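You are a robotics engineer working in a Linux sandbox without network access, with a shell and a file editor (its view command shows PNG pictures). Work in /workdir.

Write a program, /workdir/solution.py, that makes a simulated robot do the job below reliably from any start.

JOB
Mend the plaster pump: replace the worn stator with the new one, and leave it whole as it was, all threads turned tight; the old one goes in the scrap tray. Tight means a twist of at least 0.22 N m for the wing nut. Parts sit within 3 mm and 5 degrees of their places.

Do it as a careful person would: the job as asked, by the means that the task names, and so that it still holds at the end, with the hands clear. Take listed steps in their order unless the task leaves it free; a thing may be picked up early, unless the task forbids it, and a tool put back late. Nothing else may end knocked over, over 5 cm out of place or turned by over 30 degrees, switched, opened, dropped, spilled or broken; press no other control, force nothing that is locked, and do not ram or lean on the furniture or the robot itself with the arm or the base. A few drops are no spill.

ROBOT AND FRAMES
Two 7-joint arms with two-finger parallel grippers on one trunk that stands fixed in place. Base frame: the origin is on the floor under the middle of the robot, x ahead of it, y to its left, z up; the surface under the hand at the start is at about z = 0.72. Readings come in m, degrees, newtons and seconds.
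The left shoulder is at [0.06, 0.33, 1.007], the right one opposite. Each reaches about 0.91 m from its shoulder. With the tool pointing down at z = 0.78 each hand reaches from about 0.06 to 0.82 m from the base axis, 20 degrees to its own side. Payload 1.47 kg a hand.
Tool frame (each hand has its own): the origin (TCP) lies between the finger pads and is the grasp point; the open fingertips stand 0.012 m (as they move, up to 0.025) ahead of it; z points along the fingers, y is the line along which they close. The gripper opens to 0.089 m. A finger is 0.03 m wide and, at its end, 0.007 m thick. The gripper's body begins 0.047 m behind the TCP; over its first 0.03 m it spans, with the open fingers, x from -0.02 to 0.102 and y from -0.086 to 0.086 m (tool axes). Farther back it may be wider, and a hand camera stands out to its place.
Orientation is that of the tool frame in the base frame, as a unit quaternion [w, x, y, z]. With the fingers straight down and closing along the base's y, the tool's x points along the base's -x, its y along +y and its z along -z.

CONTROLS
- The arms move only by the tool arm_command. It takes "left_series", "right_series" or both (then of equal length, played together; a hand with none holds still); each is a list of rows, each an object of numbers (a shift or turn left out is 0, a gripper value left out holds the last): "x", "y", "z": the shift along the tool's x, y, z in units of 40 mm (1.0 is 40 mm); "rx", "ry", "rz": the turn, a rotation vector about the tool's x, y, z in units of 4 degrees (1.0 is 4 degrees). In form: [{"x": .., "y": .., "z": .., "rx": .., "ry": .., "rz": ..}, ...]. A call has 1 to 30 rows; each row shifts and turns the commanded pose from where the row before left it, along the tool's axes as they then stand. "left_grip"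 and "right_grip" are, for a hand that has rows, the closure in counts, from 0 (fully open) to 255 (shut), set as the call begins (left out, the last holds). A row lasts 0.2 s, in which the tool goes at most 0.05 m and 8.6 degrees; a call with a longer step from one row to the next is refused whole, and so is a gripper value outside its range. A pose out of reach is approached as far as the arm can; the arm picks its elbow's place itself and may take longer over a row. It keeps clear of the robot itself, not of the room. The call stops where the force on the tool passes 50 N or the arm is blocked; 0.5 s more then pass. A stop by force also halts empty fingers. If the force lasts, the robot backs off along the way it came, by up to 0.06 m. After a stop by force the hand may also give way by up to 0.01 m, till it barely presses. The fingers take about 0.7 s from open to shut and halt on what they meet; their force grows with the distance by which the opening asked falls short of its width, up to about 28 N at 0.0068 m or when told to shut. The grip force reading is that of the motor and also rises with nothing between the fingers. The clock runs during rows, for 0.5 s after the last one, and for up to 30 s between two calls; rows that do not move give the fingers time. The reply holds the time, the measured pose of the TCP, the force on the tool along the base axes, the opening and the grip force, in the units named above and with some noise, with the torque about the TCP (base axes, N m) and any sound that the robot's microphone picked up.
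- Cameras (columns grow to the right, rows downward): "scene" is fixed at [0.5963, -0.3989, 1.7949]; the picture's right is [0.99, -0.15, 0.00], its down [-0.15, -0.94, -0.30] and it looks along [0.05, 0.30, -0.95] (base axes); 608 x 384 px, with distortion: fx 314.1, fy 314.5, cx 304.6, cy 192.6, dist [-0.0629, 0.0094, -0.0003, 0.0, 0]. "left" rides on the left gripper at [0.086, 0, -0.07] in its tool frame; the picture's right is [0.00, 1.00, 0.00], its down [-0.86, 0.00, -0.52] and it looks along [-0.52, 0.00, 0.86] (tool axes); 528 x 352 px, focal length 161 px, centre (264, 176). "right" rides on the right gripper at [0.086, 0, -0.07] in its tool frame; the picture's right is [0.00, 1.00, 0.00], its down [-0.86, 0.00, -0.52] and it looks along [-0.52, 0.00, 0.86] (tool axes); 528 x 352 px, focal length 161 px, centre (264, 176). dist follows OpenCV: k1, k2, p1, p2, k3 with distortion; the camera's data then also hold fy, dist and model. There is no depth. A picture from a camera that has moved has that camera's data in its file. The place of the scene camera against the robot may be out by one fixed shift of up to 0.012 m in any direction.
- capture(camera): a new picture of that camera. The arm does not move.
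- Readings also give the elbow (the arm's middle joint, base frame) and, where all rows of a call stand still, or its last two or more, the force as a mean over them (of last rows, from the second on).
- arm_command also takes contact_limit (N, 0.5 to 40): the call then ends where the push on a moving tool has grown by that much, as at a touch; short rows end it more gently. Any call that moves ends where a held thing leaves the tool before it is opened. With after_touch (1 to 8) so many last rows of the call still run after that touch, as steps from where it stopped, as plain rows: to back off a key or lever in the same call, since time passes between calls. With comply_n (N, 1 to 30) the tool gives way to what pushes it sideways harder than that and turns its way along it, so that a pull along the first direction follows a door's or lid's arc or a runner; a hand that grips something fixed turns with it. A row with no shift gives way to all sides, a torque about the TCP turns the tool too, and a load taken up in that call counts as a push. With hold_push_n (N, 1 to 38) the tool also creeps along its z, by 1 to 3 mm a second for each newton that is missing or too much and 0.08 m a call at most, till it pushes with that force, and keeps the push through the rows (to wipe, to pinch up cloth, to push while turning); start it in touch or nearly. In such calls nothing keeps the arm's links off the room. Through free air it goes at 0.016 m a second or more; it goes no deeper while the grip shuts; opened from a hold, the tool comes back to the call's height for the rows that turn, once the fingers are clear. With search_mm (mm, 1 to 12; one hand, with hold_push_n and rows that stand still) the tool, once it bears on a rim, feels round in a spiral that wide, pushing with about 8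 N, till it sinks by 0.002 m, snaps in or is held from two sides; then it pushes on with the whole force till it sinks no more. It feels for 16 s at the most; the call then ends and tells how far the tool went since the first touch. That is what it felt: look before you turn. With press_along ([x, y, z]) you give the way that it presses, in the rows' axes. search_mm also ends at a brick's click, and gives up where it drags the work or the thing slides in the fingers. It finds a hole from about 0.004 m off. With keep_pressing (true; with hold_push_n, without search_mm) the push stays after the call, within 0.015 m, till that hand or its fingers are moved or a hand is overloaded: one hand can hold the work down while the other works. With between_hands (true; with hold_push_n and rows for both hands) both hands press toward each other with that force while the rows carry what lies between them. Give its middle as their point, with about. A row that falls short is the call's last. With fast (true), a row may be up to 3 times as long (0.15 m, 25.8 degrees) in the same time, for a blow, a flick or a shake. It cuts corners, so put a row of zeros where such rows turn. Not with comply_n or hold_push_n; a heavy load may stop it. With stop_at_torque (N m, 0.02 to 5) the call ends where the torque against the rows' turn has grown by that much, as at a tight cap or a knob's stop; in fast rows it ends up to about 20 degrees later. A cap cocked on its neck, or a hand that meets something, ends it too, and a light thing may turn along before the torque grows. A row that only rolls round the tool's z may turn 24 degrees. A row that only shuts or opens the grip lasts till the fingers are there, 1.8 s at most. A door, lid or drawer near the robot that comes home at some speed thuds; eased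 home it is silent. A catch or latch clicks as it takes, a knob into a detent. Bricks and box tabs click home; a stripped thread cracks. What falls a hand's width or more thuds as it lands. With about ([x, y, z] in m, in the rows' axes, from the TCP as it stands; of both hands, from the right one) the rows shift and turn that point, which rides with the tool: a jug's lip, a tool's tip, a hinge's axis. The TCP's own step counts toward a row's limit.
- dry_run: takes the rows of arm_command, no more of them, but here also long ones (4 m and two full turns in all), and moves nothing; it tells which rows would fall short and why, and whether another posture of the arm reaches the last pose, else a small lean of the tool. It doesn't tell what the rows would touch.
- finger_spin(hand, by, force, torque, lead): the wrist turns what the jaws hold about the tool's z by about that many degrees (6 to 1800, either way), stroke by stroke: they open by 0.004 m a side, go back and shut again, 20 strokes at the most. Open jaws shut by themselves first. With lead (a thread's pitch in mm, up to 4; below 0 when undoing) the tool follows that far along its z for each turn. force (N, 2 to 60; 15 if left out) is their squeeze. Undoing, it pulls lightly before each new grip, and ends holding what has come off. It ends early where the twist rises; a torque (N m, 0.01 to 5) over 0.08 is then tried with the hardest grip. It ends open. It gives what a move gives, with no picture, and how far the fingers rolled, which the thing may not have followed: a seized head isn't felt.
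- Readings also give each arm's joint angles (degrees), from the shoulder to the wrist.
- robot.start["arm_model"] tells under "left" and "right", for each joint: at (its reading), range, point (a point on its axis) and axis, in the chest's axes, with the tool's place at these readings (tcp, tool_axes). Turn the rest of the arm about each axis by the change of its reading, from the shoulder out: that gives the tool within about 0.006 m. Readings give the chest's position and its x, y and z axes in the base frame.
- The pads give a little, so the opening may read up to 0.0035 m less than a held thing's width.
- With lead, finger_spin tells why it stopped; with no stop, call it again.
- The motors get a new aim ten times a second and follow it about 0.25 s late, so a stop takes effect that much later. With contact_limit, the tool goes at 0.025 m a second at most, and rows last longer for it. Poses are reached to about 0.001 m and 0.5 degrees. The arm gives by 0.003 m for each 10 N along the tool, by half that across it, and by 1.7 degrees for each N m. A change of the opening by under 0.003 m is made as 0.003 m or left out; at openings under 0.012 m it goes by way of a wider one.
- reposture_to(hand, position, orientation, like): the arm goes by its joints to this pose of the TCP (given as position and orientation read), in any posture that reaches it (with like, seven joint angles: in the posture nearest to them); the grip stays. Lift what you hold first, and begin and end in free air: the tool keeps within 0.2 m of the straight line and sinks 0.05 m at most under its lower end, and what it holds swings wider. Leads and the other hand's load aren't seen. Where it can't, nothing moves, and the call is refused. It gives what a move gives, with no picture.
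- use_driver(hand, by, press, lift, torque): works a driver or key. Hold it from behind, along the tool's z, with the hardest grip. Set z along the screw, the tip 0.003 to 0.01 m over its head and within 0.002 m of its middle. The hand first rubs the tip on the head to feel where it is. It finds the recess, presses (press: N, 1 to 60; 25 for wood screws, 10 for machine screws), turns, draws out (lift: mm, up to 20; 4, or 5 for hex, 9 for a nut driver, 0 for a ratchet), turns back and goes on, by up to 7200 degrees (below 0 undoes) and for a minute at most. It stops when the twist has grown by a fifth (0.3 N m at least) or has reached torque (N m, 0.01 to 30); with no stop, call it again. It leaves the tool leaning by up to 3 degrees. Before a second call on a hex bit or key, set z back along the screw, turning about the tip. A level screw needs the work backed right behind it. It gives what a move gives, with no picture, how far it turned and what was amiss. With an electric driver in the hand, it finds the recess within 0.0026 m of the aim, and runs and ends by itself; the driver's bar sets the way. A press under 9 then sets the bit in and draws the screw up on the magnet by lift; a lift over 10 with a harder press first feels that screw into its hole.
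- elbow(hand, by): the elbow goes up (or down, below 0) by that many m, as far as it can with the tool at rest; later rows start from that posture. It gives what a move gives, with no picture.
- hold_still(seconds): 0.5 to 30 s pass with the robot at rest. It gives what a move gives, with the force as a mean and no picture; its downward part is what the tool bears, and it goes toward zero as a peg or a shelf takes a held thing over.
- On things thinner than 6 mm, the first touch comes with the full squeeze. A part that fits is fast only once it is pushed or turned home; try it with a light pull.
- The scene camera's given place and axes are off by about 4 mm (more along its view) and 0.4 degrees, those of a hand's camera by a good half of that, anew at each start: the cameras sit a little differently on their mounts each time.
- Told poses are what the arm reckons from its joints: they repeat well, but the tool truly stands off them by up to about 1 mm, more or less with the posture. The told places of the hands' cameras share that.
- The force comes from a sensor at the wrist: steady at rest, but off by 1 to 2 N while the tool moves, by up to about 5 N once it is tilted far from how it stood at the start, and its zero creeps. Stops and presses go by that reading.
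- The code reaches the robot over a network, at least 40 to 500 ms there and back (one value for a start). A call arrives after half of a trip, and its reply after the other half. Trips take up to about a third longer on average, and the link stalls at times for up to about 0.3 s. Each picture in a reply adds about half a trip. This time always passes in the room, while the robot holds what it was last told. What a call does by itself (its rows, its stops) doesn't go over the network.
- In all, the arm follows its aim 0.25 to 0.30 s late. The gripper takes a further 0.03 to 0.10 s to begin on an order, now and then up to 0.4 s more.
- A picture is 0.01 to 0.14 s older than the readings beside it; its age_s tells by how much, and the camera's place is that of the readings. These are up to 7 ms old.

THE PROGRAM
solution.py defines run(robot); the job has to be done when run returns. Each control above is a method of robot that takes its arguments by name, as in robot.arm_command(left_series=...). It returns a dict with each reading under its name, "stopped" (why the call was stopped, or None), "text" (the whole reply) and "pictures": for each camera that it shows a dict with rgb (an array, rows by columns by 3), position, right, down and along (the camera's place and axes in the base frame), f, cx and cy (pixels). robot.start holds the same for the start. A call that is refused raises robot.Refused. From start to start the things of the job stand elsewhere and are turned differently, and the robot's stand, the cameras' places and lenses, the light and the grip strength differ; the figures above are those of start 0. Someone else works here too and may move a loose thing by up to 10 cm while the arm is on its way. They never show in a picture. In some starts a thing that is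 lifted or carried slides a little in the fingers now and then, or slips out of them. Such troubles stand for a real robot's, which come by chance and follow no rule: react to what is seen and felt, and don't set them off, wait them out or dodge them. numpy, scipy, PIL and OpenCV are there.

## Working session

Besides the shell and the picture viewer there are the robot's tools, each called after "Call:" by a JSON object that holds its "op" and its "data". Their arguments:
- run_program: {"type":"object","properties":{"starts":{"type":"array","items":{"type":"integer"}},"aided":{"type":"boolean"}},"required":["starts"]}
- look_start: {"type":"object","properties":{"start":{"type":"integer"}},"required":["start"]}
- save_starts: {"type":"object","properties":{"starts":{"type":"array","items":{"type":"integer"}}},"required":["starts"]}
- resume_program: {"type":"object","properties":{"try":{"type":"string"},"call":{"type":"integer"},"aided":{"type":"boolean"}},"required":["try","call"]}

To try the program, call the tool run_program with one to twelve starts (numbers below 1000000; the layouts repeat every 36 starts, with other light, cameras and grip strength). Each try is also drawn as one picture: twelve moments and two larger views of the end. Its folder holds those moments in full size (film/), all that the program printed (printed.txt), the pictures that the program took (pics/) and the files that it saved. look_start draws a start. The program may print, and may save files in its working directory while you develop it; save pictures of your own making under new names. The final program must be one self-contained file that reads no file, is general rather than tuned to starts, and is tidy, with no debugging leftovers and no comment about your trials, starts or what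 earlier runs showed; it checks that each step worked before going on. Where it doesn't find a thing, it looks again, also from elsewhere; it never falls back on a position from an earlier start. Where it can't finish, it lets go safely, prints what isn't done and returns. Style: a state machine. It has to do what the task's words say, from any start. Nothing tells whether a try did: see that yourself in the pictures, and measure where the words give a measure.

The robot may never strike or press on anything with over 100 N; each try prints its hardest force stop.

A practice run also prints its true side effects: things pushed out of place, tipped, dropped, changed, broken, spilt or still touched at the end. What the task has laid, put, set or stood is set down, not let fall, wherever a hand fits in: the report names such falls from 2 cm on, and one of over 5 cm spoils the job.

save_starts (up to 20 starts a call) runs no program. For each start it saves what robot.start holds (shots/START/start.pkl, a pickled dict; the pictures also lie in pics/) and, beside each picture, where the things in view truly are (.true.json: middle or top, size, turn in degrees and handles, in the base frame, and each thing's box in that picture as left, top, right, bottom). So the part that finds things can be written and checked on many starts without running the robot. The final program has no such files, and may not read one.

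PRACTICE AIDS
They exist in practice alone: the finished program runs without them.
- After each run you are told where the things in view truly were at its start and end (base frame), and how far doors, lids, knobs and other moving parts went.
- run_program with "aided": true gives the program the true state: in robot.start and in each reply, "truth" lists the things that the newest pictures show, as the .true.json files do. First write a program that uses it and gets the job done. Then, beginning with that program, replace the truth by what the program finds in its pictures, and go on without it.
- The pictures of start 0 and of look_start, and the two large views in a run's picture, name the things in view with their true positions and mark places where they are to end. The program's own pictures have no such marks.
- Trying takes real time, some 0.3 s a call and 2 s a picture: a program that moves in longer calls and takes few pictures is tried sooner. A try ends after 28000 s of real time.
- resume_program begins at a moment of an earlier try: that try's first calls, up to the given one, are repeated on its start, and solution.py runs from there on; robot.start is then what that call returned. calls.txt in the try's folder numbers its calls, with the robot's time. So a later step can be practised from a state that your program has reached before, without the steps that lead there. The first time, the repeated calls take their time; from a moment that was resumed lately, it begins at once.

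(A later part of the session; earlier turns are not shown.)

```bash
cd /workdir && cat src/e_arm.py src/f_room.py
```

```text
# ---------------------------------------------------------------- the arm

OPEN, NARROW, SHUT = 0, 110, 255        # jaw counts; NARROW turns past a nut's wings and the spout beside it
FULL_OPENING = 0.0888
UPPER_ARM, FOREARM, WRIST_OFFSET, HAND = 0.2977, 0.3512, 0.076, 0.247
FOREARM_KINK = math.radians(12.75)      # of the forearm's axis, against the line from elbow to wrist


class Trouble(Exception):
    """A step went wrong; the machine frees the hand, looks again and retries."""


class OutOfReach(Trouble):
    """The arm is stretched, or a joint is at its end."""


class Impasse(Trouble):
    """Retrying would not help."""


def heading_of(pose):
    return bearing(pose.R[:, 1]) + 90


def released(width):
    """How wide the jaws open round a thing of this width."""
    return min(width + 0.024, FULL_OPENING)


def jaws_round(width):
    return round(SHUT * (1 - released(width) / FULL_OPENING))


class Arm:
    """One arm, moved by absolute poses of its tool."""

    def __init__(self, robot, hand):
        self.robot, self.hand = robot, hand
        self.side = 1 if hand == 'left' else -1
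        self.shoulder = np.array([0.06, 0.33 * self.side, 1.007])
        self.mount = np.zeros(6)        # correction of the camera's seat
        self.grip = OPEN
        self.carried = None             # the opening with which the jaws took their load
        self._read(robot.start)
        self.aim = self.pose

    def _read(self, reply):
        w, x, y, z = reply[f'{self.hand}_orientation']
        self.pose = Pose(reply[f'{self.hand}_position'], Rotation.from_quat([x, y, z, w]).as_matrix())
        self.force = np.array(reply[f'{self.hand}_ft_force'])
        self.twist = reply[f'{self.hand}_torque'][2]
        self.opening = reply[f'{self.hand}_opening']
        self.joints = reply[f'{self.hand}_joint angles']
        self.stopped = reply.get('stopped')
        self.fell_short = 'out of reach' in reply.get('text', '')

    def look(self):
        picture = self.robot.capture(camera=self.hand)['pictures'][self.hand]
        return View(picture, self.opening + (0.012 if self.carried else 0), self.mount)

    def azimuth(self, point):
        return bearing(np.asarray(point) - self.shoulder)

    def roll_of(self, pose):
        """How far the wrist is rolled from the middle of its range."""
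        return wrap(heading_of(pose) - self.azimuth(pose.p))

    def within(self, point, least, most):
        """The point, moved level toward or away from the shoulder till it lies so far from it."""
        distance = apart(point, self.shoulder)
        return at_height(self.shoulder + (point - self.shoulder) * np.clip(distance, least, most) / distance, point[2])

    def reaches(self, poses):
        """Which of these poses the arm takes with its elbow up and its wrist well within its ranges."""
        x, _, z = np.array([pose.R for pose in poses]).reshape(-1, 3, 3).transpose(2, 0, 1)
        knuckle = forearm = np.array([pose.p for pose in poses]).reshape(-1, 3) - HAND * z - self.shoulder
        for _ in range(4):
            offset = unit(forearm - dot(forearm, z)[:, None] * z)
            wrist = knuckle - WRIST_OFFSET * offset
            stretch, ahead = np.linalg.norm(wrist, axis=1), unit(wrist * (1, 1, 0))
            bend = np.arccos(np.minimum((stretch ** 2 + FOREARM ** 2 - UPPER_ARM ** 2) / (2 * stretch * FOREARM), 1))
            slope = (np.arcsin(wrist[:, 2] / stretch) - bend - FOREARM_KINK)[:, None]
            forearm = ahead * np.cos(slope) + UP * np.sin(slope)
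        return ((stretch < 0.642) & (dot(wrist, ahead) > 0.18) & (z[:, 2] < -0.35) & (dot(forearm, z) < 0.94)
                & (dot(unit(np.cross(forearm, z)), np.cross(UP, ahead)) > -0.2) & (dot(offset, x) > -0.85))

    @property
    def contorted(self):
        return abs(self.joints[0]) > 110 or abs(self.joints[2]) > 70 or self.joints[5] < 0

    def path(self, start, end, step=0.045, degrees=8.0):
        """Poses along the straight way, the wrist rolling through the middle of its range."""
        headings = [self.azimuth(pose.p) + self.roll_of(pose) for pose in (start, end)]
        tilts = [Rotation.from_matrix(tool_pose(UP, heading).R.T @ pose.R).as_rotvec()
                 for heading, pose in zip(headings, (start, end))]
        angle = abs(headings[1] - headings[0]) + math.degrees(np.linalg.norm(tilts[1] - tilts[0]))
        count = math.ceil(max(np.linalg.norm(end.p - start.p) / step, angle / degrees, 1))
        return [tool_pose(start.p + t * (end.p - start.p), headings[0] + t * (headings[1] - headings[0]))
                * Pose((0, 0, 0), from_rotvec(tilts[0] + t * (tilts[1] - tilts[0])))
                for t in np.arange(1, count + 1) / count]

    def route(self, start, end, step):
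        """The straight way, or, if more of it is within reach, one that passes an upright pose."""
        straight = self.path(start, end, step)
        middle = straight[len(straight) // 2]
        via = tool_pose(self.within(middle.p, 0.35, 0.55), heading_of(middle))
        return min(straight, self.path(start, via, step) + self.path(via, end, step),
                   key=lambda way: max(2, np.sum(~self.reaches(way))))

    def _command(self, rows, grip, options):
        options = {f'{self.hand}_series': rows, **options}
        if grip is not None:
            options[f'{self.hand}_grip'] = self.grip = grip
        self._read(self.robot.arm_command(**options))

    def follow(self, poses, grip=None, **options):
        """Go through these poses, a row each. True if a stop asked for in `options` ended the way."""
        for first in range(0, len(poses), 30):
            rows, start = [], self.aim
            for pose in poses[first:first + 30]:
                change = self.aim.inverse() * pose
                shift = np.round(change.p, 4)
                angles = np.round(Rotation.from_matrix(change.R).as_rotvec(degrees=True), 1)
                self.aim = self.aim * Pose(shift, from_rotvec(np.radians(angles)))
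                rows.append(dict(zip(('x', 'y', 'z', 'rx', 'ry', 'rz'), np.r_[shift / 0.04, angles / 4].tolist())))
            self._command(rows, grip, options)
            if self.stopped:
                self.aim = Pose(self.pose.p, start.R) if np.allclose(start.R, self.aim.R, atol=0.01) else self.pose
            if self.fell_short:
                self.aim = self.pose
            if self.slipped:
                raise Trouble('the part slipped ' + ('in the fingers' if self.grips else 'out of the fingers'))
            if self.fell_short and (np.linalg.norm(self.pose.p - pose.p) > 0.01 or angle_between(self.pose, pose) > 5):
                raise OutOfReach('the arm does not get there')
            if self.stopped and not options:
                raise Trouble(f'the arm was stopped ({self.stopped})')
            if self.stopped:
                return True
        return False

    def move(self, goal, step=0.045, grip=None, **options):
        return self.follow(self.path(self.aim, goal, step), grip, **options)

    def align(self, goal):
        """Move to a pose in free air, then take out what the readings show to be left."""
        self.move(goal, 0.02)
        if np.linalg.norm(self.pose.p - goal.p) > 0.0004 or angle_between(self.pose, goal) > 0.25:
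            self.aim = self.pose
            self.move(goal, 0.02)
        if np.linalg.norm(self.pose.p - goal.p) > 0.004:
            raise OutOfReach('the arm does not get there')

    def back_off(self, distance):
        with contextlib.suppress(OutOfReach):
            self.move(self.aim * Pose((0, 0, -distance)), 0.02)

    def feel(self, rise, limit=4.0, step=0.003):
        """Go straight up or down, slowly; True if something was met on the way."""
        with contextlib.suppress(OutOfReach):
            return self.move(self.aim.lifted(rise), step, contact_limit=limit)
        return False

    def wiggle_in(self, push, reach_mm):
        """Press down and feel round until the held part sinks onto its pin."""
        self.follow([self.aim] * 3, hold_push_n=push, search_mm=reach_mm, press_along=(-self.aim.R[2]).tolist())
        self.aim = Pose(self.pose.p, self.aim.R)

    def roll(self, degrees, rise=0.0, grip=None, per_row=22.5, axis=None, **options):
        """Set the jaws, then turn about the vertical, anticlockwise from above, through the TCP or `axis`."""
        count = max(1, math.ceil(abs(degrees) / per_row))
        axis = self.aim.p if axis is None else axis
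        poses = [self.aim.turned(axis, UP, t * degrees).lifted(t * rise) for t in np.arange(1, count + 1) / count]
        return self.follow([self.aim] * (0 if grip is None else 3) + poses, grip, **options)

    def pause(self, grip=None):
        self.follow([self.aim] * 2, grip)

    def jaws(self, grip):
        self.carried = None
        self.pause(grip)

    def take(self, width=None):
        """Shut the jaws; True if they hold something, and if a width is given, something about so wide."""
        self.jaws(SHUT)
        if self.grips and (width is None or abs(self.opening - width) < 0.35 * width):
            self.carried = self.opening
        return bool(self.carried)

    def release(self):
        if self.grip == SHUT:
            self.jaws(jaws_round(self.opening))

    @property
    def grips(self):
        return self.grip == SHUT and self.opening > 0.002

    @property
    def slipped(self):
        return bool(self.carried) and abs(self.opening - self.carried) > 0.003

    def home(self, point):
        """Go to a point high in free air, in the posture that leaves the wrist most room."""
        azimuth = self.azimuth(point)
        goal = tool_pose(point, azimuth)
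        x, y, z, w = Rotation.from_matrix(goal.R).as_quat().tolist()
        self._read(self.robot.reposture_to(hand=self.hand, position=goal.p.tolist(), orientation=[w, x, y, z],
                                           like=[-self.side * azimuth, 20, 0, 90, 0, 70, 0]))
        self.aim = self.pose

    def stow(self):
        """Draw the hand up and back, clear of the bench and of the other arm."""
        nearer = Pose(at_height(self.within(self.aim.p, 0.0, 0.45), max(self.aim.p[2], 1.08)), self.aim.R)
        with contextlib.suppress(OutOfReach):
            if self.feel(max(0.0, 1.0 - self.aim.p[2]), 10, 0.005) or self.move(nearer, 0.01, contact_limit=10):
                raise Trouble('the hand met something on its way back')
        self.home(np.array([0.3, 0.36 * self.side, 1.2]))


# ---------------------------------------------------------------- room to move

@functools.lru_cache
def hand_points(opening):
    """Points on the fingers and on the rest of the hand, in the tool's frame."""
    half, tip = opening / 2, fingertip(opening)
    fingers = [(x, side * y, z) for side in (-1, 1) for x in (-0.015, 0, 0.015)
               for y, z in ((half, tip), (half + 0.007, tip), (half + 0.012, 0), (half + 0.03, -0.025))]
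    palm = [(x, y, z) for x in np.linspace(-0.02, 0.102, 8) for y in np.linspace(-0.086, 0.086, 11)
            for z in (-0.047, -0.075) if z > -0.05 or abs(y) > 0.08 or not 0 > x - 0.1 > -0.11]
    wrist = [(x, y, z) for z in (-0.08, -0.1, -0.125, -0.15, -0.18, -0.22, -0.28)
             for x, y in circle(np.interp(-z, (0.1, 0.17, 0.22), (0.056, 0.06, 0.075)), corners=16)]
    return np.array(fingers), np.array(palm + wrist + [(0.11, y, -0.09) for y in (-0.04, 0, 0.04)])


class Bench:
    """Where the bench is bare. Whatever else stands on it is taken to be as tall as it is wide."""

    def __init__(self, views, centre, known, loose):
        self.views = [view.mask(loose) for view in views]       # how it looks without the loose parts
        self.grid = Grid(centre, 0.55, 0.005)
        wood, seen = self.grid.layers([view.mask(known) for view in views], 'wood', BENCH)
        covered = np.zeros(wood.shape[1:], np.uint8)
        for prism in known:
            cells = np.array(self.grid.index(prism.corners)).T[:, ::-1]
            cv2.fillConvexPoly(covered, cv2.convexHull(cells.astype(np.int32)), 1)
        covered = ndimage.binary_dilation(covered, iterations=5)
        covered |= ndimage.binary_dilation(covered, iterations=6) & ~seen.any(0)
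        self.free = self._margins(wood.any(0) | covered, centre)
        self.firm = self._margins((wood.sum(0) > 0.5 * seen.sum(0)) | covered, centre)

    def _margins(self, bare, centre):
        """Each cell's distance from the rim of the bare patch about the centre; below 0 outside."""
        bare = ndimage.binary_opening(ndimage.binary_closing(bare), iterations=2)
        labels = ndimage.label(bare)[0]
        bare = labels == labels[self.grid.index(centre)]
        return (ndimage.distance_transform_edt(bare) - ndimage.distance_transform_edt(~bare)) * self.grid.cell

    def footing(self, points):
        return self.firm[self.grid.index(points)]

    def room(self, points, prisms):
        """For each set of points (last axis but one), the least distance to what stands on the bench.

        Where the bench is not bare there may be just its edge, so that counts less than a known thing."""
        height = points[..., 2] - BENCH
        room = np.maximum(self.free[self.grid.index(points)] + np.maximum(height - 0.05, 0) / 3, height - 0.27)
        room = np.maximum(room, room / 10)
        for prism in prisms:
            near = np.all((points > prism.corners.min(0) - 0.04) & (points < prism.corners.max(0) + 0.04), -1)
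            room[near] = np.minimum(room[near], prism.distance(points[near]))
        return np.minimum(room.min(-1), 0.04)
```

```bash
cd /workdir && cat src/g_parts.py src/h_site.py
```

```text
# ---------------------------------------------------------------- the parts and how to take them

# A handle's `across` is None if it is round; the fingertips go `depth` past its point. The fingers may close
# on it askew by one of its `twists`, and so turn the part. Let go within `leeway` of a stance, a part falls into it.
Handle = namedtuple('Handle', 'point across width depth twists', defaults=[(0,)])
Stance = namedtuple('Stance', 'up leeway worth')
Grasp = namedtuple('Grasp', 'tool in_hand width worth cost')
AWKWARD, HALFWAY, UPRIGHT, READY = 1, 2, 3, 4       # worths: how near a stance or a grasp brings a part to its seat
LEANS = np.array([(turn('y', pitch) @ turn('x', aside)).T @ -UP     # the vertical as the leaning tool sees it
                  for pitch in range(-45, 66, 5) for aside in range(-40, 41, 10)])


class Part:
    """A loose part: where it is, and how it is or can be held."""

    MOST_MISSES = 10
    handles = stances = ()

    def __init__(self, name, kind, seat, place='pump'):
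        self.name, self.kind, self.shape, self.seat = name, kind, kind.shape, seat
        self.place = place          # 'pump', 'bench', 'tray', 'hand', 'fallen' or 'astray'
        self.pose = seat            # where it is, or was last
        self.in_hand = None         # its pose in the tool's frame
        self.not_at = []            # where it was reached for in vain
        self.most_lean = 67         # of the hand, in setting it down

    @property
    def middle(self):
        return self.pose(self.shape.middle)

    @property
    def stands(self):
        return self.pose.R[2, 2] > 0.999

    def ready(self, in_hand, width):
        """Whether it can go onto the pump when held like this."""
        raise NotImplementedError

    def lose(self):
        self.place = 'astray'
        self.not_at.append(self.middle)

    def missed(self, how):
        """The trouble to raise when it is not to be had where it was thought to be."""
        if self.place != 'pump':
            self.lose()
        return (Impasse if len(self.not_at) > self.MOST_MISSES else Trouble)(f'the {self.name} {how}')

    def hold(self, tool):
        self.in_hand, self.place, self.not_at = tool.inverse() * self.pose, 'hand', []

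    def stance(self, in_hand, width):
        """The best way to set it down when held like this: worth, cost, and the part's direction that is then up."""
        aims = np.array([in_hand.R @ stance.up for stance in self.stances])
        ups = np.r_[aims, LEANS]
        fingers, body = (np.min([(hand_points(opening)[k] @ ups.T).min(0) for opening in (width, released(width))], 0)
                         for k in (0, 1))
        fall = np.maximum((in_hand(self.shape.corners) @ ups.T).min(0) - np.minimum(fingers, body - 0.008), 0)[:, None]
        lean = np.degrees(np.arccos(np.clip(-ups[:, 2:], -1, 1)))
        off = np.degrees(np.arccos(np.clip(ups @ aims.T, -1, 1)))
        leeway, worth = np.array([stance[1:] for stance in self.stances]).T
        worths = np.where((off <= leeway) & (fall < np.where(worth < UPRIGHT, 0.008, 0.001)), worth, -1)
        worths = np.where(lean < self.most_lean, worths, -2)
        costs = 0.0002 * off + 0.004 * abs(ups[:, 1:2]) + 4e-6 * np.maximum(lean - 10, 0) ** 2 + 2 * fall
        best = np.unravel_index(np.argmax(worths - costs), worths.shape)
        return worths[best], costs[best], ups[best[0]] @ in_hand.R

    def grasps(self, pose):
        """All ways to close the fingers on its handles without meeting the floor or the rest of it."""
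        floor, grasps = max(BENCH, self.shape.lowest(pose)) + 0.001, []
        for handle in self.handles:
            point, width, tip = pose(handle.point), handle.width, fingertip(handle.width)
            tips = np.c_[rectangle(0.03, width), np.full(4, tip)]
            for across, pitch in itertools.product(self.closing_lines(pose, handle), (0, 15, -15, 30, -30, 45, 55)):
                lean = from_rotvec((-math.asin(across[2]), 0, 0)) @ turn('y', pitch)
                tool = tool_pose(point, bearing(across) + 90) * Pose(lean[:, 2] * (handle.depth - tip), lean)
                if tool(tips)[:, 2].min() < floor:
                    tool = tool * Pose((0.009 * np.sign(pitch), 0, 0))
                    tool = tool.lifted(max(0.0, floor - tool(tips)[:, 2].min()))
                in_hand = tool.inverse() * pose
                x, y, z = in_hand(self.shape.body).T
                in_the_way = (abs(x) < 0.016) & (abs(y) > width / 2 + 0.002) & (z < tip) | (z < -0.042)
                if in_hand(handle.point)[2] < tip - 0.002 and not in_the_way.any():
                    worth, cost = (READY, 0) if self.ready(in_hand, width) else self.stance(in_hand, width)[:2]
                    grasps += [Grasp(tool.turned(point, UP, twist), in_hand, width, worth, cost + 0.0005 * abs(twist))
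                               for twist in handle.twists]
        return grasps

    @staticmethod
    def closing_lines(pose, handle):
        """The directions, level or nearly, along which the fingers can close on a handle."""
        if handle.across:
            lines = [pose.R @ handle.across * sign for sign in (1, -1)]
        else:
            axis = pose.R[:, 2]
            level = turn('z', bearing(axis) + 90)[:, 0]
            lines = [from_rotvec(axis * angle) @ level for angle in np.radians(np.arange(0, 360, 15))]
        return [line for line in lines if abs(line[2]) < 0.51]


class Nut(Part):
    GRIP = 0.038                    # TCP over the underside, with the fingertips just above the hub
    handles = (Handle((0, 0, 0.018), (0, 1, 0), WING_THICKNESS, 0.0046, (0, -28, 28)),
               Handle((0, 0, 0.0065), (0, 1, 0), 0.0168, 0.005),
               Handle((0, 0, 0.0155), (1, 0, 0), 0.039, 0.009),
               Handle((0, 0, 0.0113), (0, 0, 1), 0.028, 0.009, (0, -22, 22, -45, 45)))
    stances = [Stance(turn('x', tilt * sign)[2], leeway, worth) for sign in (1, -1)
               for tilt, leeway, worth in ((0, 28, UPRIGHT), (80, 28, HALFWAY), (125, 22, AWKWARD), (180, 20, 0))]

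    def __init__(self, seat):
        super().__init__('wing nut', WING_NUT, seat)
        self.turned = 0.0           # degrees up from its seat
        self.tight = False

    def ready(self, in_hand, width):
        return width < 2 * WING_THICKNESS and in_hand.R[2, 2] < -0.998

    @staticmethod
    def closing_lines(pose, handle):
        """It is so low that both fingertips have to go down to the floor."""
        lines = Part.closing_lines(pose, handle)
        return lines if handle.width == WING_THICKNESS else [unit(line * (1, 1, 0)) for line in lines]


class Flange(Part):
    handles = (Handle((0, 0, 0.009), (0, 1, 0), PLATE_WIDTH, 0.0064), Handle((0, 0, 0.044), None, 0.032, 0.012))
    stances = [Stance(turn('x', tilt * sign)[2], leeway, worth) for sign in (1, -1)
               for tilt, leeway, worth in ((0, 35, UPRIGHT), (111, 33, HALFWAY), (180, 20, 0))]

    def ready(self, in_hand, width):
        return width > 0.05 and in_hand.R[2, 2] < -0.85


class Stator(Part):
    """It is the same either way up."""

    handles = tuple(Handle((0, 0, z), None, 2 * STATOR_R, 0.0226) for z in (0.015, 0.022, 0.05, 0.078, 0.085))
    stances = ([Stance(UP * sign, 1, UPRIGHT) for sign in (1, -1)]
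               + [Stance((x, y, 0), 12, HALFWAY) for x, y in circle(1, corners=36)])

    @property
    def stands(self):
        return self.pose.lean < 2

    def ready(self, in_hand, width):
        return in_hand.lean < 35 and abs(in_hand.inverse().p[2] - STATOR_H / 2) > 0.033

    def hold(self, tool):
        if self.pose.R[:, 2] @ tool.R[:, 2] > 0:
            self.pose = self.pose * Pose(UP * STATOR_H, turn('x', 180))
        super().hold(tool)


class WornStator(Stator):
    stances = [stance._replace(worth=UPRIGHT) for stance in Stator.stances]     # in the tray it may lie


# ---------------------------------------------------------------- handling

class Site:
    """The bench with the pump and its parts, and the arm's ways of finding and moving them."""

    HOVER = 0.06
    HIGH = 0.98                     # the hand clears the pump at this height, loaded or not
    BACK = Pose((0, 0, -HOVER))

    def __init__(self, arm, pump):
        self.arm, self.pump = arm, pump
        self.tray = self.bench = None
        self.nuts = [Nut(pump * Pose((x, 0, NUT_SEAT - BENCH))) for x in (-ROD_X, ROD_X)]
        self.flange = Flange('flange', OUTLET_FLANGE, pump.lifted(FLANGE_SEAT - BENCH))
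        self.worn = WornStator('worn stator', WORN_STATOR, pump.lifted(STATOR_SEAT - BENCH))
        self.new = Stator('new stator', NEW_STATOR, self.worn.seat, 'astray')
        self.parts = self.nuts + [self.flange, self.worn, self.new]
        self.failed = []            # tool poses that were tried in vain

    def at(self, place):
        return next((part for part in self.parts if part.place == place), None)

    def prisms(self, without=None):
        """Everything known to stand on the bench."""
        prisms = FRAME.placed(self.pump) + (TRAY.placed(self.tray) if self.tray else [])
        for part in self.parts:
            if part is not without and part.place not in ('hand', 'astray'):
                prisms += part.shape.placed(part.pose)
        return prisms

    def in_tray(self, part):
        body = (self.tray.inverse() * part.pose)(part.shape.body)
        return abs(body[:, :2]).max() < 0.084 and body[:, 2].min() < 0.012

    # -- planning

    def rate(self, tools, widths, part):
        """For each tool pose, the room that the open hand has on its ways in and out, and a merit to choose by."""
        room, merit = np.full((2, len(tools)), -np.inf)
        stages = [stage for tool in tools for stage in (tool, tool * self.BACK, tool.lifted(self.HIGH - tool.p[2]))]
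        usable = np.flatnonzero(self.arm.reaches(stages).reshape(-1, 3).all(1))
        if len(usable):
            tools, prisms = [tools[i] for i in usable], self.prisms(part)
            hands = [hand_points(released(width)) for width in np.broadcast_to(widths, room.shape)[usable]]
            fingers, body = (np.array([tool(hand[k]) for tool, hand in zip(tools, hands)]) for k in (0, 1))
            back = np.array([[-self.HOVER * tool.R[:, 2]] for tool in tools])
            columns = [prism.column for prism in prisms]
            rooms = [self.bench.room(fingers + shift + rise, prisms) + 0.006
                     for shift in (0, back) for rise in (0, 0.04 * UP)]
            rooms += [self.bench.room(body + shift, columns) for shift in (0, back)]
            room[usable] = np.min(rooms + [body[..., 2].min(1) - BENCH], axis=0)
            repeats = [sum(apart(tool.p, other.p) < 0.015 and angle_between(tool, other) < 13
                           for other in self.failed) for tool in tools]
            merit[usable] = (np.minimum(room[usable], 0.02) + 8 * np.minimum(room[usable] - 0.004, 0)
                             - [0.0002 * tool.lean + 0.00003 * abs(self.arm.roll_of(tool)) + 0.02 * count
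                                for tool, count in zip(tools, repeats)])
        return room, merit

    def best_grasp(self, part):
        """The best way to take a part, and the room that the hand has then."""
        grasps = [grasp for grasp in part.grasps(part.pose) if part.place != 'pump' or grasp.worth == READY]
        room, merit = self.rate([grasp.tool for grasp in grasps], [grasp.width for grasp in grasps], part)
        merit += [0.045 * worth - cost - 0.1 * apart(tool.p, part.middle) - 0.01 * abs(tool.R[2, 1])
                  for tool, _, _, worth, cost in grasps]
        return max(zip(merit, grasps, room), key=lambda choice: choice[0], default=(0, None, -np.inf))[1:]

    def in_the_way(self, part):
        """A loose neighbour that has to be moved before the hand has room at a part, or None."""
        room = self.best_grasp(part)[1]
        for other in sorted(self.parts, key=lambda other: apart(other.middle, part.middle)):
            if room < 0 and other is not part and other.place != 'pump' and apart(other.middle, part.middle) < 0.15:
                place, other.place = other.place, 'hand'
                gain = self.best_grasp(part)[1] - room
                other.place = place
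                if gain > 0.003 and self.best_grasp(other)[1] > max(room, -0.005):
                    return other
        return None

    def rest_for(self, part):
        """The best way to set the held part down: its worth, and the part's pose on the plane z = 0."""
        worth, _, up = part.stance(part.in_hand, self.arm.opening)
        return worth, part.shape.resting(levelling(up))

    def parking(self, part, worth, rest):
        """A pose for the held part on bare bench near the pump, if possible with room to take it better; or None."""
        def handy(pose):
            tools = [pose * rest.lifted(BENCH).inverse() * grasp.tool for grasp in better]
            return not better or self.rate(tools, [grasp.width for grasp in better], part)[0].max() > 0.004

        steps = np.arange(-0.3, 0.31, 0.025)
        spots = self.pump(np.array([(x, y, 0) for x in steps for y in steps]))
        spots = [spot for spot in spots[self.bench.footing(spots) > 0.04]
                 if apart(spot, self.arm.shoulder) < 0.66 and apart(spot, self.tray.p) > 0.1
                 and all(apart(spot, other.middle) > 0.15 for other in self.parts if other.place == 'fallen')]
        poses = [Pose.upright(spot, BENCH, yaw) * rest for spot in spots for yaw in range(0, 360, 30)]
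        points = np.array([pose(part.shape.body) for pose in poses])
        room, footing = self.bench.room(points, self.prisms()), self.bench.footing(points).min(1)
        keep = np.flatnonzero((room > 0.015) & (footing > 0.015))
        others = [other.pose.p for other in self.parts if other.place == 'bench']
        hand_room, merit = self.rate([poses[i] * part.in_hand.inverse() for i in keep], self.arm.opening, part)
        merit += [0.5 * room[i] + 0.2 * min(footing[i], 0.09) - 0.08 * apart(poses[i].p, self.pump.p)
                  + 0.15 * min([0.09] + [apart(poses[i].p, other) for other in others]) for i in keep]
        lying = part.kind.bedded(rest.lifted(BENCH), 45)
        better = [grasp for grasp in part.grasps(lying) if grasp.worth > worth]
        least = min((grasp.cost for grasp in better), default=0)
        better = [grasp for grasp in better if grasp.cost < least + 0.01]
        poses = [poses[keep[index]] for index in np.argsort(-merit)[:200] if hand_room[index] > 0]
        return next(filter(handy, poses), poses[0] if poses else None)

    def travel(self, goal, exactly=True):
        """Up, across and down to a pose, crossing as low as leaves room and feeling the way where it is unsure."""
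        arm, load, columns = self.arm, self.at('hand'), [prism.column for prism in self.prisms()]
        start, step = arm.aim, 0.03 if load else 0.045
        points = hand = np.concatenate(hand_points(arm.opening))
        if load:        # it may slide down in the fingers on the way
            points = np.r_[hand, load.in_hand(load.shape.body), load.in_hand(load.shape.body) + (0, 0, 0.012)]
        short = apart(start.p, goal.p) < 0.015 and angle_between(start, goal) < 18
        for height in np.arange(min(max(start.p[2], goal.p[2]), self.HIGH), 1.1, 0.01):
            ends = [Pose(at_height(pose.p, max(height, pose.p[2])), pose.R) for pose in (start, goal)]
            across = arm.path(*ends, step) if short else arm.route(*ends, step)
            swept = np.array([pose(points) for pose in ends[:1] + across])
            swept = np.r_[swept, (swept[1:] + swept[:-1]) / 2]
            if short or (swept[:, :len(hand), 2].min() > BENCH + STATOR_H + 0.015
                         and self.bench.room(swept, columns).min() > 0.016):
                break
        way = arm.path(start, ends[0], step) + [ends[0]] + across + [ends[1]]
        if self.bench.room(goal(points), columns) > 0.012:
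            arm.follow(way + arm.path(ends[1], goal, step))
        elif arm.follow(way) or arm.move(goal, 0.005, contact_limit=5):
            raise Trouble('the hand met something on its way down')
        if exactly:
            arm.align(goal)

    # -- looking

    def scan(self, point):
        """Three views all round from over a point, or from as near to it as the arm gets."""
        arm = self.arm
        spot = arm.within(point, 0.28, 0.63)
        spot[2] = 0.97 if self.bench.footing(spot) > 0.03 else 1.03
        way = -1 if arm.roll_of(arm.aim) > 0 else 1
        self.travel(tool_pose(spot, arm.azimuth(spot) - 120 * way), exactly=False)
        arm.jaws(OPEN)
        views = [arm.look()]
        for _ in range(2):
            arm.roll(120 * way)
            views.append(arm.look())
        return views

    def update_tray(self, views):
        """True if these views show that the tray has been moved."""
        tray = find_tray([view.mask(FRAME.placed(self.pump)) for view in views], self.tray.p, 0.15)
        moved = tray is not None and apart(tray.p, self.tray.p) > 0.02
        if moved:
            self.tray = tray
        return moved

    def check_loose(self, views, point, reach):
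        """See from views over a point whether the tray and the larger loose parts near it still are in place."""
        self.update_tray(views)
        for part in (self.flange, self.worn, self.new):
            if part.place in ('bench', 'tray') and not part.not_at and apart(part.middle, point) < reach:
                if not part.kind.confirm(views, part.pose, self.prisms(part)):
                    part.lose()

    def search(self, part, views, near, reach):
        """The part's pose in these views: on the bench, on another thing, or on or over its seat; else None."""
        def odds(points):
            weight = np.interp(self.bench.footing(points), [-0.1, -0.04, 0.003, 0.008], [0.1, 0.35, 0.35, 1])
            for spot in part.not_at:
                weight = weight * np.where(np.linalg.norm(points - spot[:2], axis=-1) < 0.02, 0.6, 1)
            return weight / (1 + (np.linalg.norm(points - near[:2], axis=-1) / reach) ** 2)

        kind, prisms = part.kind, self.prisms(part)
        grid = kind.grid(near, 1.5 * reach)
        spots = kind.spots(views, self.bench.views, grid, BENCH, prisms, odds(grid.xy))
        beneath = prisms if isinstance(part, Nut) else FRAME.placed(self.pump) + TRAY.placed(self.tray)
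        for ledge in (prism for prism in beneath if prism.is_ledge):
            grid = kind.grid(ledge.corners.mean(0), 0.15)
            spots += kind.spots(views, self.bench.views, grid, ledge.top, prisms, odds(grid.xy) * ledge.covers(grid.xy))
        spots.sort(key=lambda spot: -spot[0])
        fits = [fit for rank, (_, spot) in enumerate(spots[:6])
                for fit in kind.fits(views, spot, kind.rests + kind.leans * (rank < 3), prisms)]
        if not isinstance(part, Nut):
            for x in (0, -ROD_X, ROD_X):        # threaded on the rotor or on the rods
                poses = [part.seat * Pose((x, 0, z)) for z in np.arange(0, 0.09, 0.006)]
                fits += filter(None, [kind.settle(poses, views, kind.girth, prisms, FREE)])
        for other in self.parts:
            if other is not part and other.place != 'astray' and isinstance(other, Nut) <= isinstance(part, Nut):
                least = 0.005 + 1.4 * kind.girth
                fits = [fit for fit in fits if np.linalg.norm(other.middle - fit[1](part.shape.middle)) > least]
        best = max(fits, key=lambda fit: fit[0] * odds(fit[1](part.shape.middle)[:2]), default=None)
        return best and kind.bedded(best[1], 22 if isinstance(part, Nut) else 8)

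    def find(self, part):
        """Look for a part from over its last place, then from all round the pump."""
        lookouts = [part.middle] + list(self.pump([(0, -0.2, 0), (-0.2, 0, 0), (0.2, 0, 0), (0, 0.1, 0),
                                                   (0.3, -0.25, 0), (-0.25, -0.25, 0)]))
        for point in lookouts:
            views = self.scan(point)
            self.check_loose(views, point, 0.2)
            pose = self.search(part, views, point, 0.3)
            if pose and apart(pose.p, point) > 0.13:
                part.not_at.append(pose.p)
                pose = self.search(part, self.scan(pose.p), pose.p, 0.1)
            if pose:
                part.pose = pose
                return
        raise Impasse(f'the {part.name} is not to be found')

    def measure_load(self):
        """See how the held part sits between the fingers now; a nut is hidden by them."""
        arm, part = self.arm, self.at('hand')
        if not isinstance(part, Nut):
            pose = part.kind.held(arm.look(), arm.pose, arm.pose * part.in_hand)
            if pose:
                part.in_hand = arm.pose.inverse() * pose

    # -- moving parts

    def close_in(self, part):
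        """Lower the open fingers round a part, after a last look at a loose one; gives the grasp."""
        arm, loose = self.arm, part.place != 'pump'
        grasp, room = self.best_grasp(part)
        if room < -0.015:
            raise part.missed('lies where the hand cannot get at it')
        tool = grasp.tool
        self.failed.append(tool)
        self.travel(tool * self.BACK, exactly=not loose)
        if loose:
            part.place = 'astray'
            seen = part.kind.confirm([arm.look()], part.pose, self.prisms(part))
            if not seen:
                raise part.missed('is not where it was')
            if isinstance(part, Stator) and part.stands:
                seen = Pose(seen.p, part.pose.R)
            tool = seen * part.pose.inverse() * tool
            part.pose = tool * grasp.in_hand
            arm.align(tool * self.BACK)
        if arm.move(tool, 0.005, jaws_round(grasp.width), contact_limit=5):
            if np.linalg.norm(arm.pose.p - tool.p) > 0.003:
                raise Trouble(f'the fingers met something on the way to the {part.name}')
            arm.back_off(0.002)
        self.failed.pop()
        return grasp

    def pick(self, part):
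        """Take a part and raise it a little. True if it is held so that it can go onto the pump."""
        grasp = self.close_in(part)
        if not self.arm.take(grasp.width if grasp.worth >= UPRIGHT else None):
            raise part.missed('was not caught by the fingers')
        part.hold(self.arm.pose)
        if part is self.flange and self.worn.place == 'pump' and apart(part.pose.p, part.seat.p) < 0.002:
            self.measure_load()
            part.seat = self.arm.pose * part.in_hand
        if self.arm.feel(0.03, 15, 0.005):
            self.let_go(part, part.pose, 'astray')
            raise Trouble(f'the {part.name} does not come free')
        self.arm.pause()        # a grip that is failing shows in the opening
        return grasp.worth == READY

    def let_go(self, part, pose, place):
        """Open the fingers where the part now stands and draw the hand back."""
        self.arm.release()
        part.pose, part.place = pose, place
        self.arm.back_off(self.HOVER)

    def put_down(self, part, pose, place):
        """Carry the held part over a pose and lower it until it bears."""
        arm = self.arm
        self.failed.append(pose * part.in_hand.inverse())
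        self.travel(pose.lifted(0.045) * part.in_hand.inverse(), exactly=False)
        self.measure_load()
        tool = pose * part.in_hand.inverse()
        arm.align(tool.lifted(0.03))
        if not arm.feel(-0.055, step=0.002):
            raise Trouble(f'the {part.name} found no footing')
        self.failed.pop()
        self.let_go(part, part.kind.bedded(pose, 45), place if abs(arm.pose.p[2] - tool.p[2]) < 0.008 else 'astray')

    def park(self, part):
        """Set the held part on the bench, as nearly upright as there is room for the hand to lean."""
        while part.most_lean > 0:
            worth, rest = self.rest_for(part)
            pose = self.parking(part, worth, rest)
            if pose:
                return self.put_down(part, pose, 'bench' if worth == UPRIGHT else 'astray')
            part.most_lean -= 15
        raise Impasse(f'there is no room to put the {part.name} down')

    def over_seat(self, part, height):
        """Hold the part straight over its seat; False if the way it is held leaves the hand no room there."""
        yaws = range(0, 360, 15 if isinstance(part, Stator) else 180)
        seats = [part.seat * Pose((0, 0, 0), turn('z', yaw)) for yaw in yaws]
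        for spare in (0.012, 0.0):
            self.measure_load()
            tools = [seat * part.in_hand.inverse() for seat in seats]
            room, merit = self.rate(tools, self.arm.opening, part)
            index = np.argmax(merit) if spare else index
            if room[index] < 0.002 or tools[index].lean > 35:
                return False
            self.travel(tools[index].lifted(height + spare), exactly=not spare)
        return True

    def push_home(self, part, push, reach_mm):
        """Lower the held part onto its seat, feeling round wherever it catches, and let go once it is seen home."""
        def gap():
            return (arm.pose * part.in_hand).p[2] - part.seat.p[2]

        arm = self.arm
        for attempt in range(7):
            if attempt % 2:
                arm.wiggle_in(push, reach_mm)
            else:
                arm.feel(-gap() - 0.008, push, 0.004)
            self.measure_load()
            if abs(gap()) < 0.0025:
                return self.let_go(part, part.seat, 'pump')
        raise Trouble(f'the {part.name} does not go home')

    def screw(self, nut, degrees, per_row=22.5, **options):
        """One stroke of up to half a turn, after a fresh grip if the wrist needs it. True if a stop ended it."""
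        arm = self.arm
        roll, way = arm.roll_of(arm.aim), math.copysign(1, degrees)
        arm.carried = None
        if way * roll > 45:
            arm.roll(-180 * way, grip=NARROW)
            roll -= 180 * way
        degrees = way * min(abs(degrees), 100 - way * roll)
        before = heading_of(arm.aim)
        stopped = arm.roll(degrees, PITCH * degrees / 360, SHUT, per_row, **options)
        if abs(arm.opening - WING_THICKNESS) > 0.0025:
            nut.place = 'astray'
            raise Trouble('the fingers missed the wings')
        nut.turned += degrees + wrap(heading_of(arm.aim) - before - degrees)
        nut.pose = Pose.upright(nut.seat.p, NUT_SEAT + PITCH * min(nut.turned, THREAD) / 360, heading_of(arm.aim))
        return stopped
```

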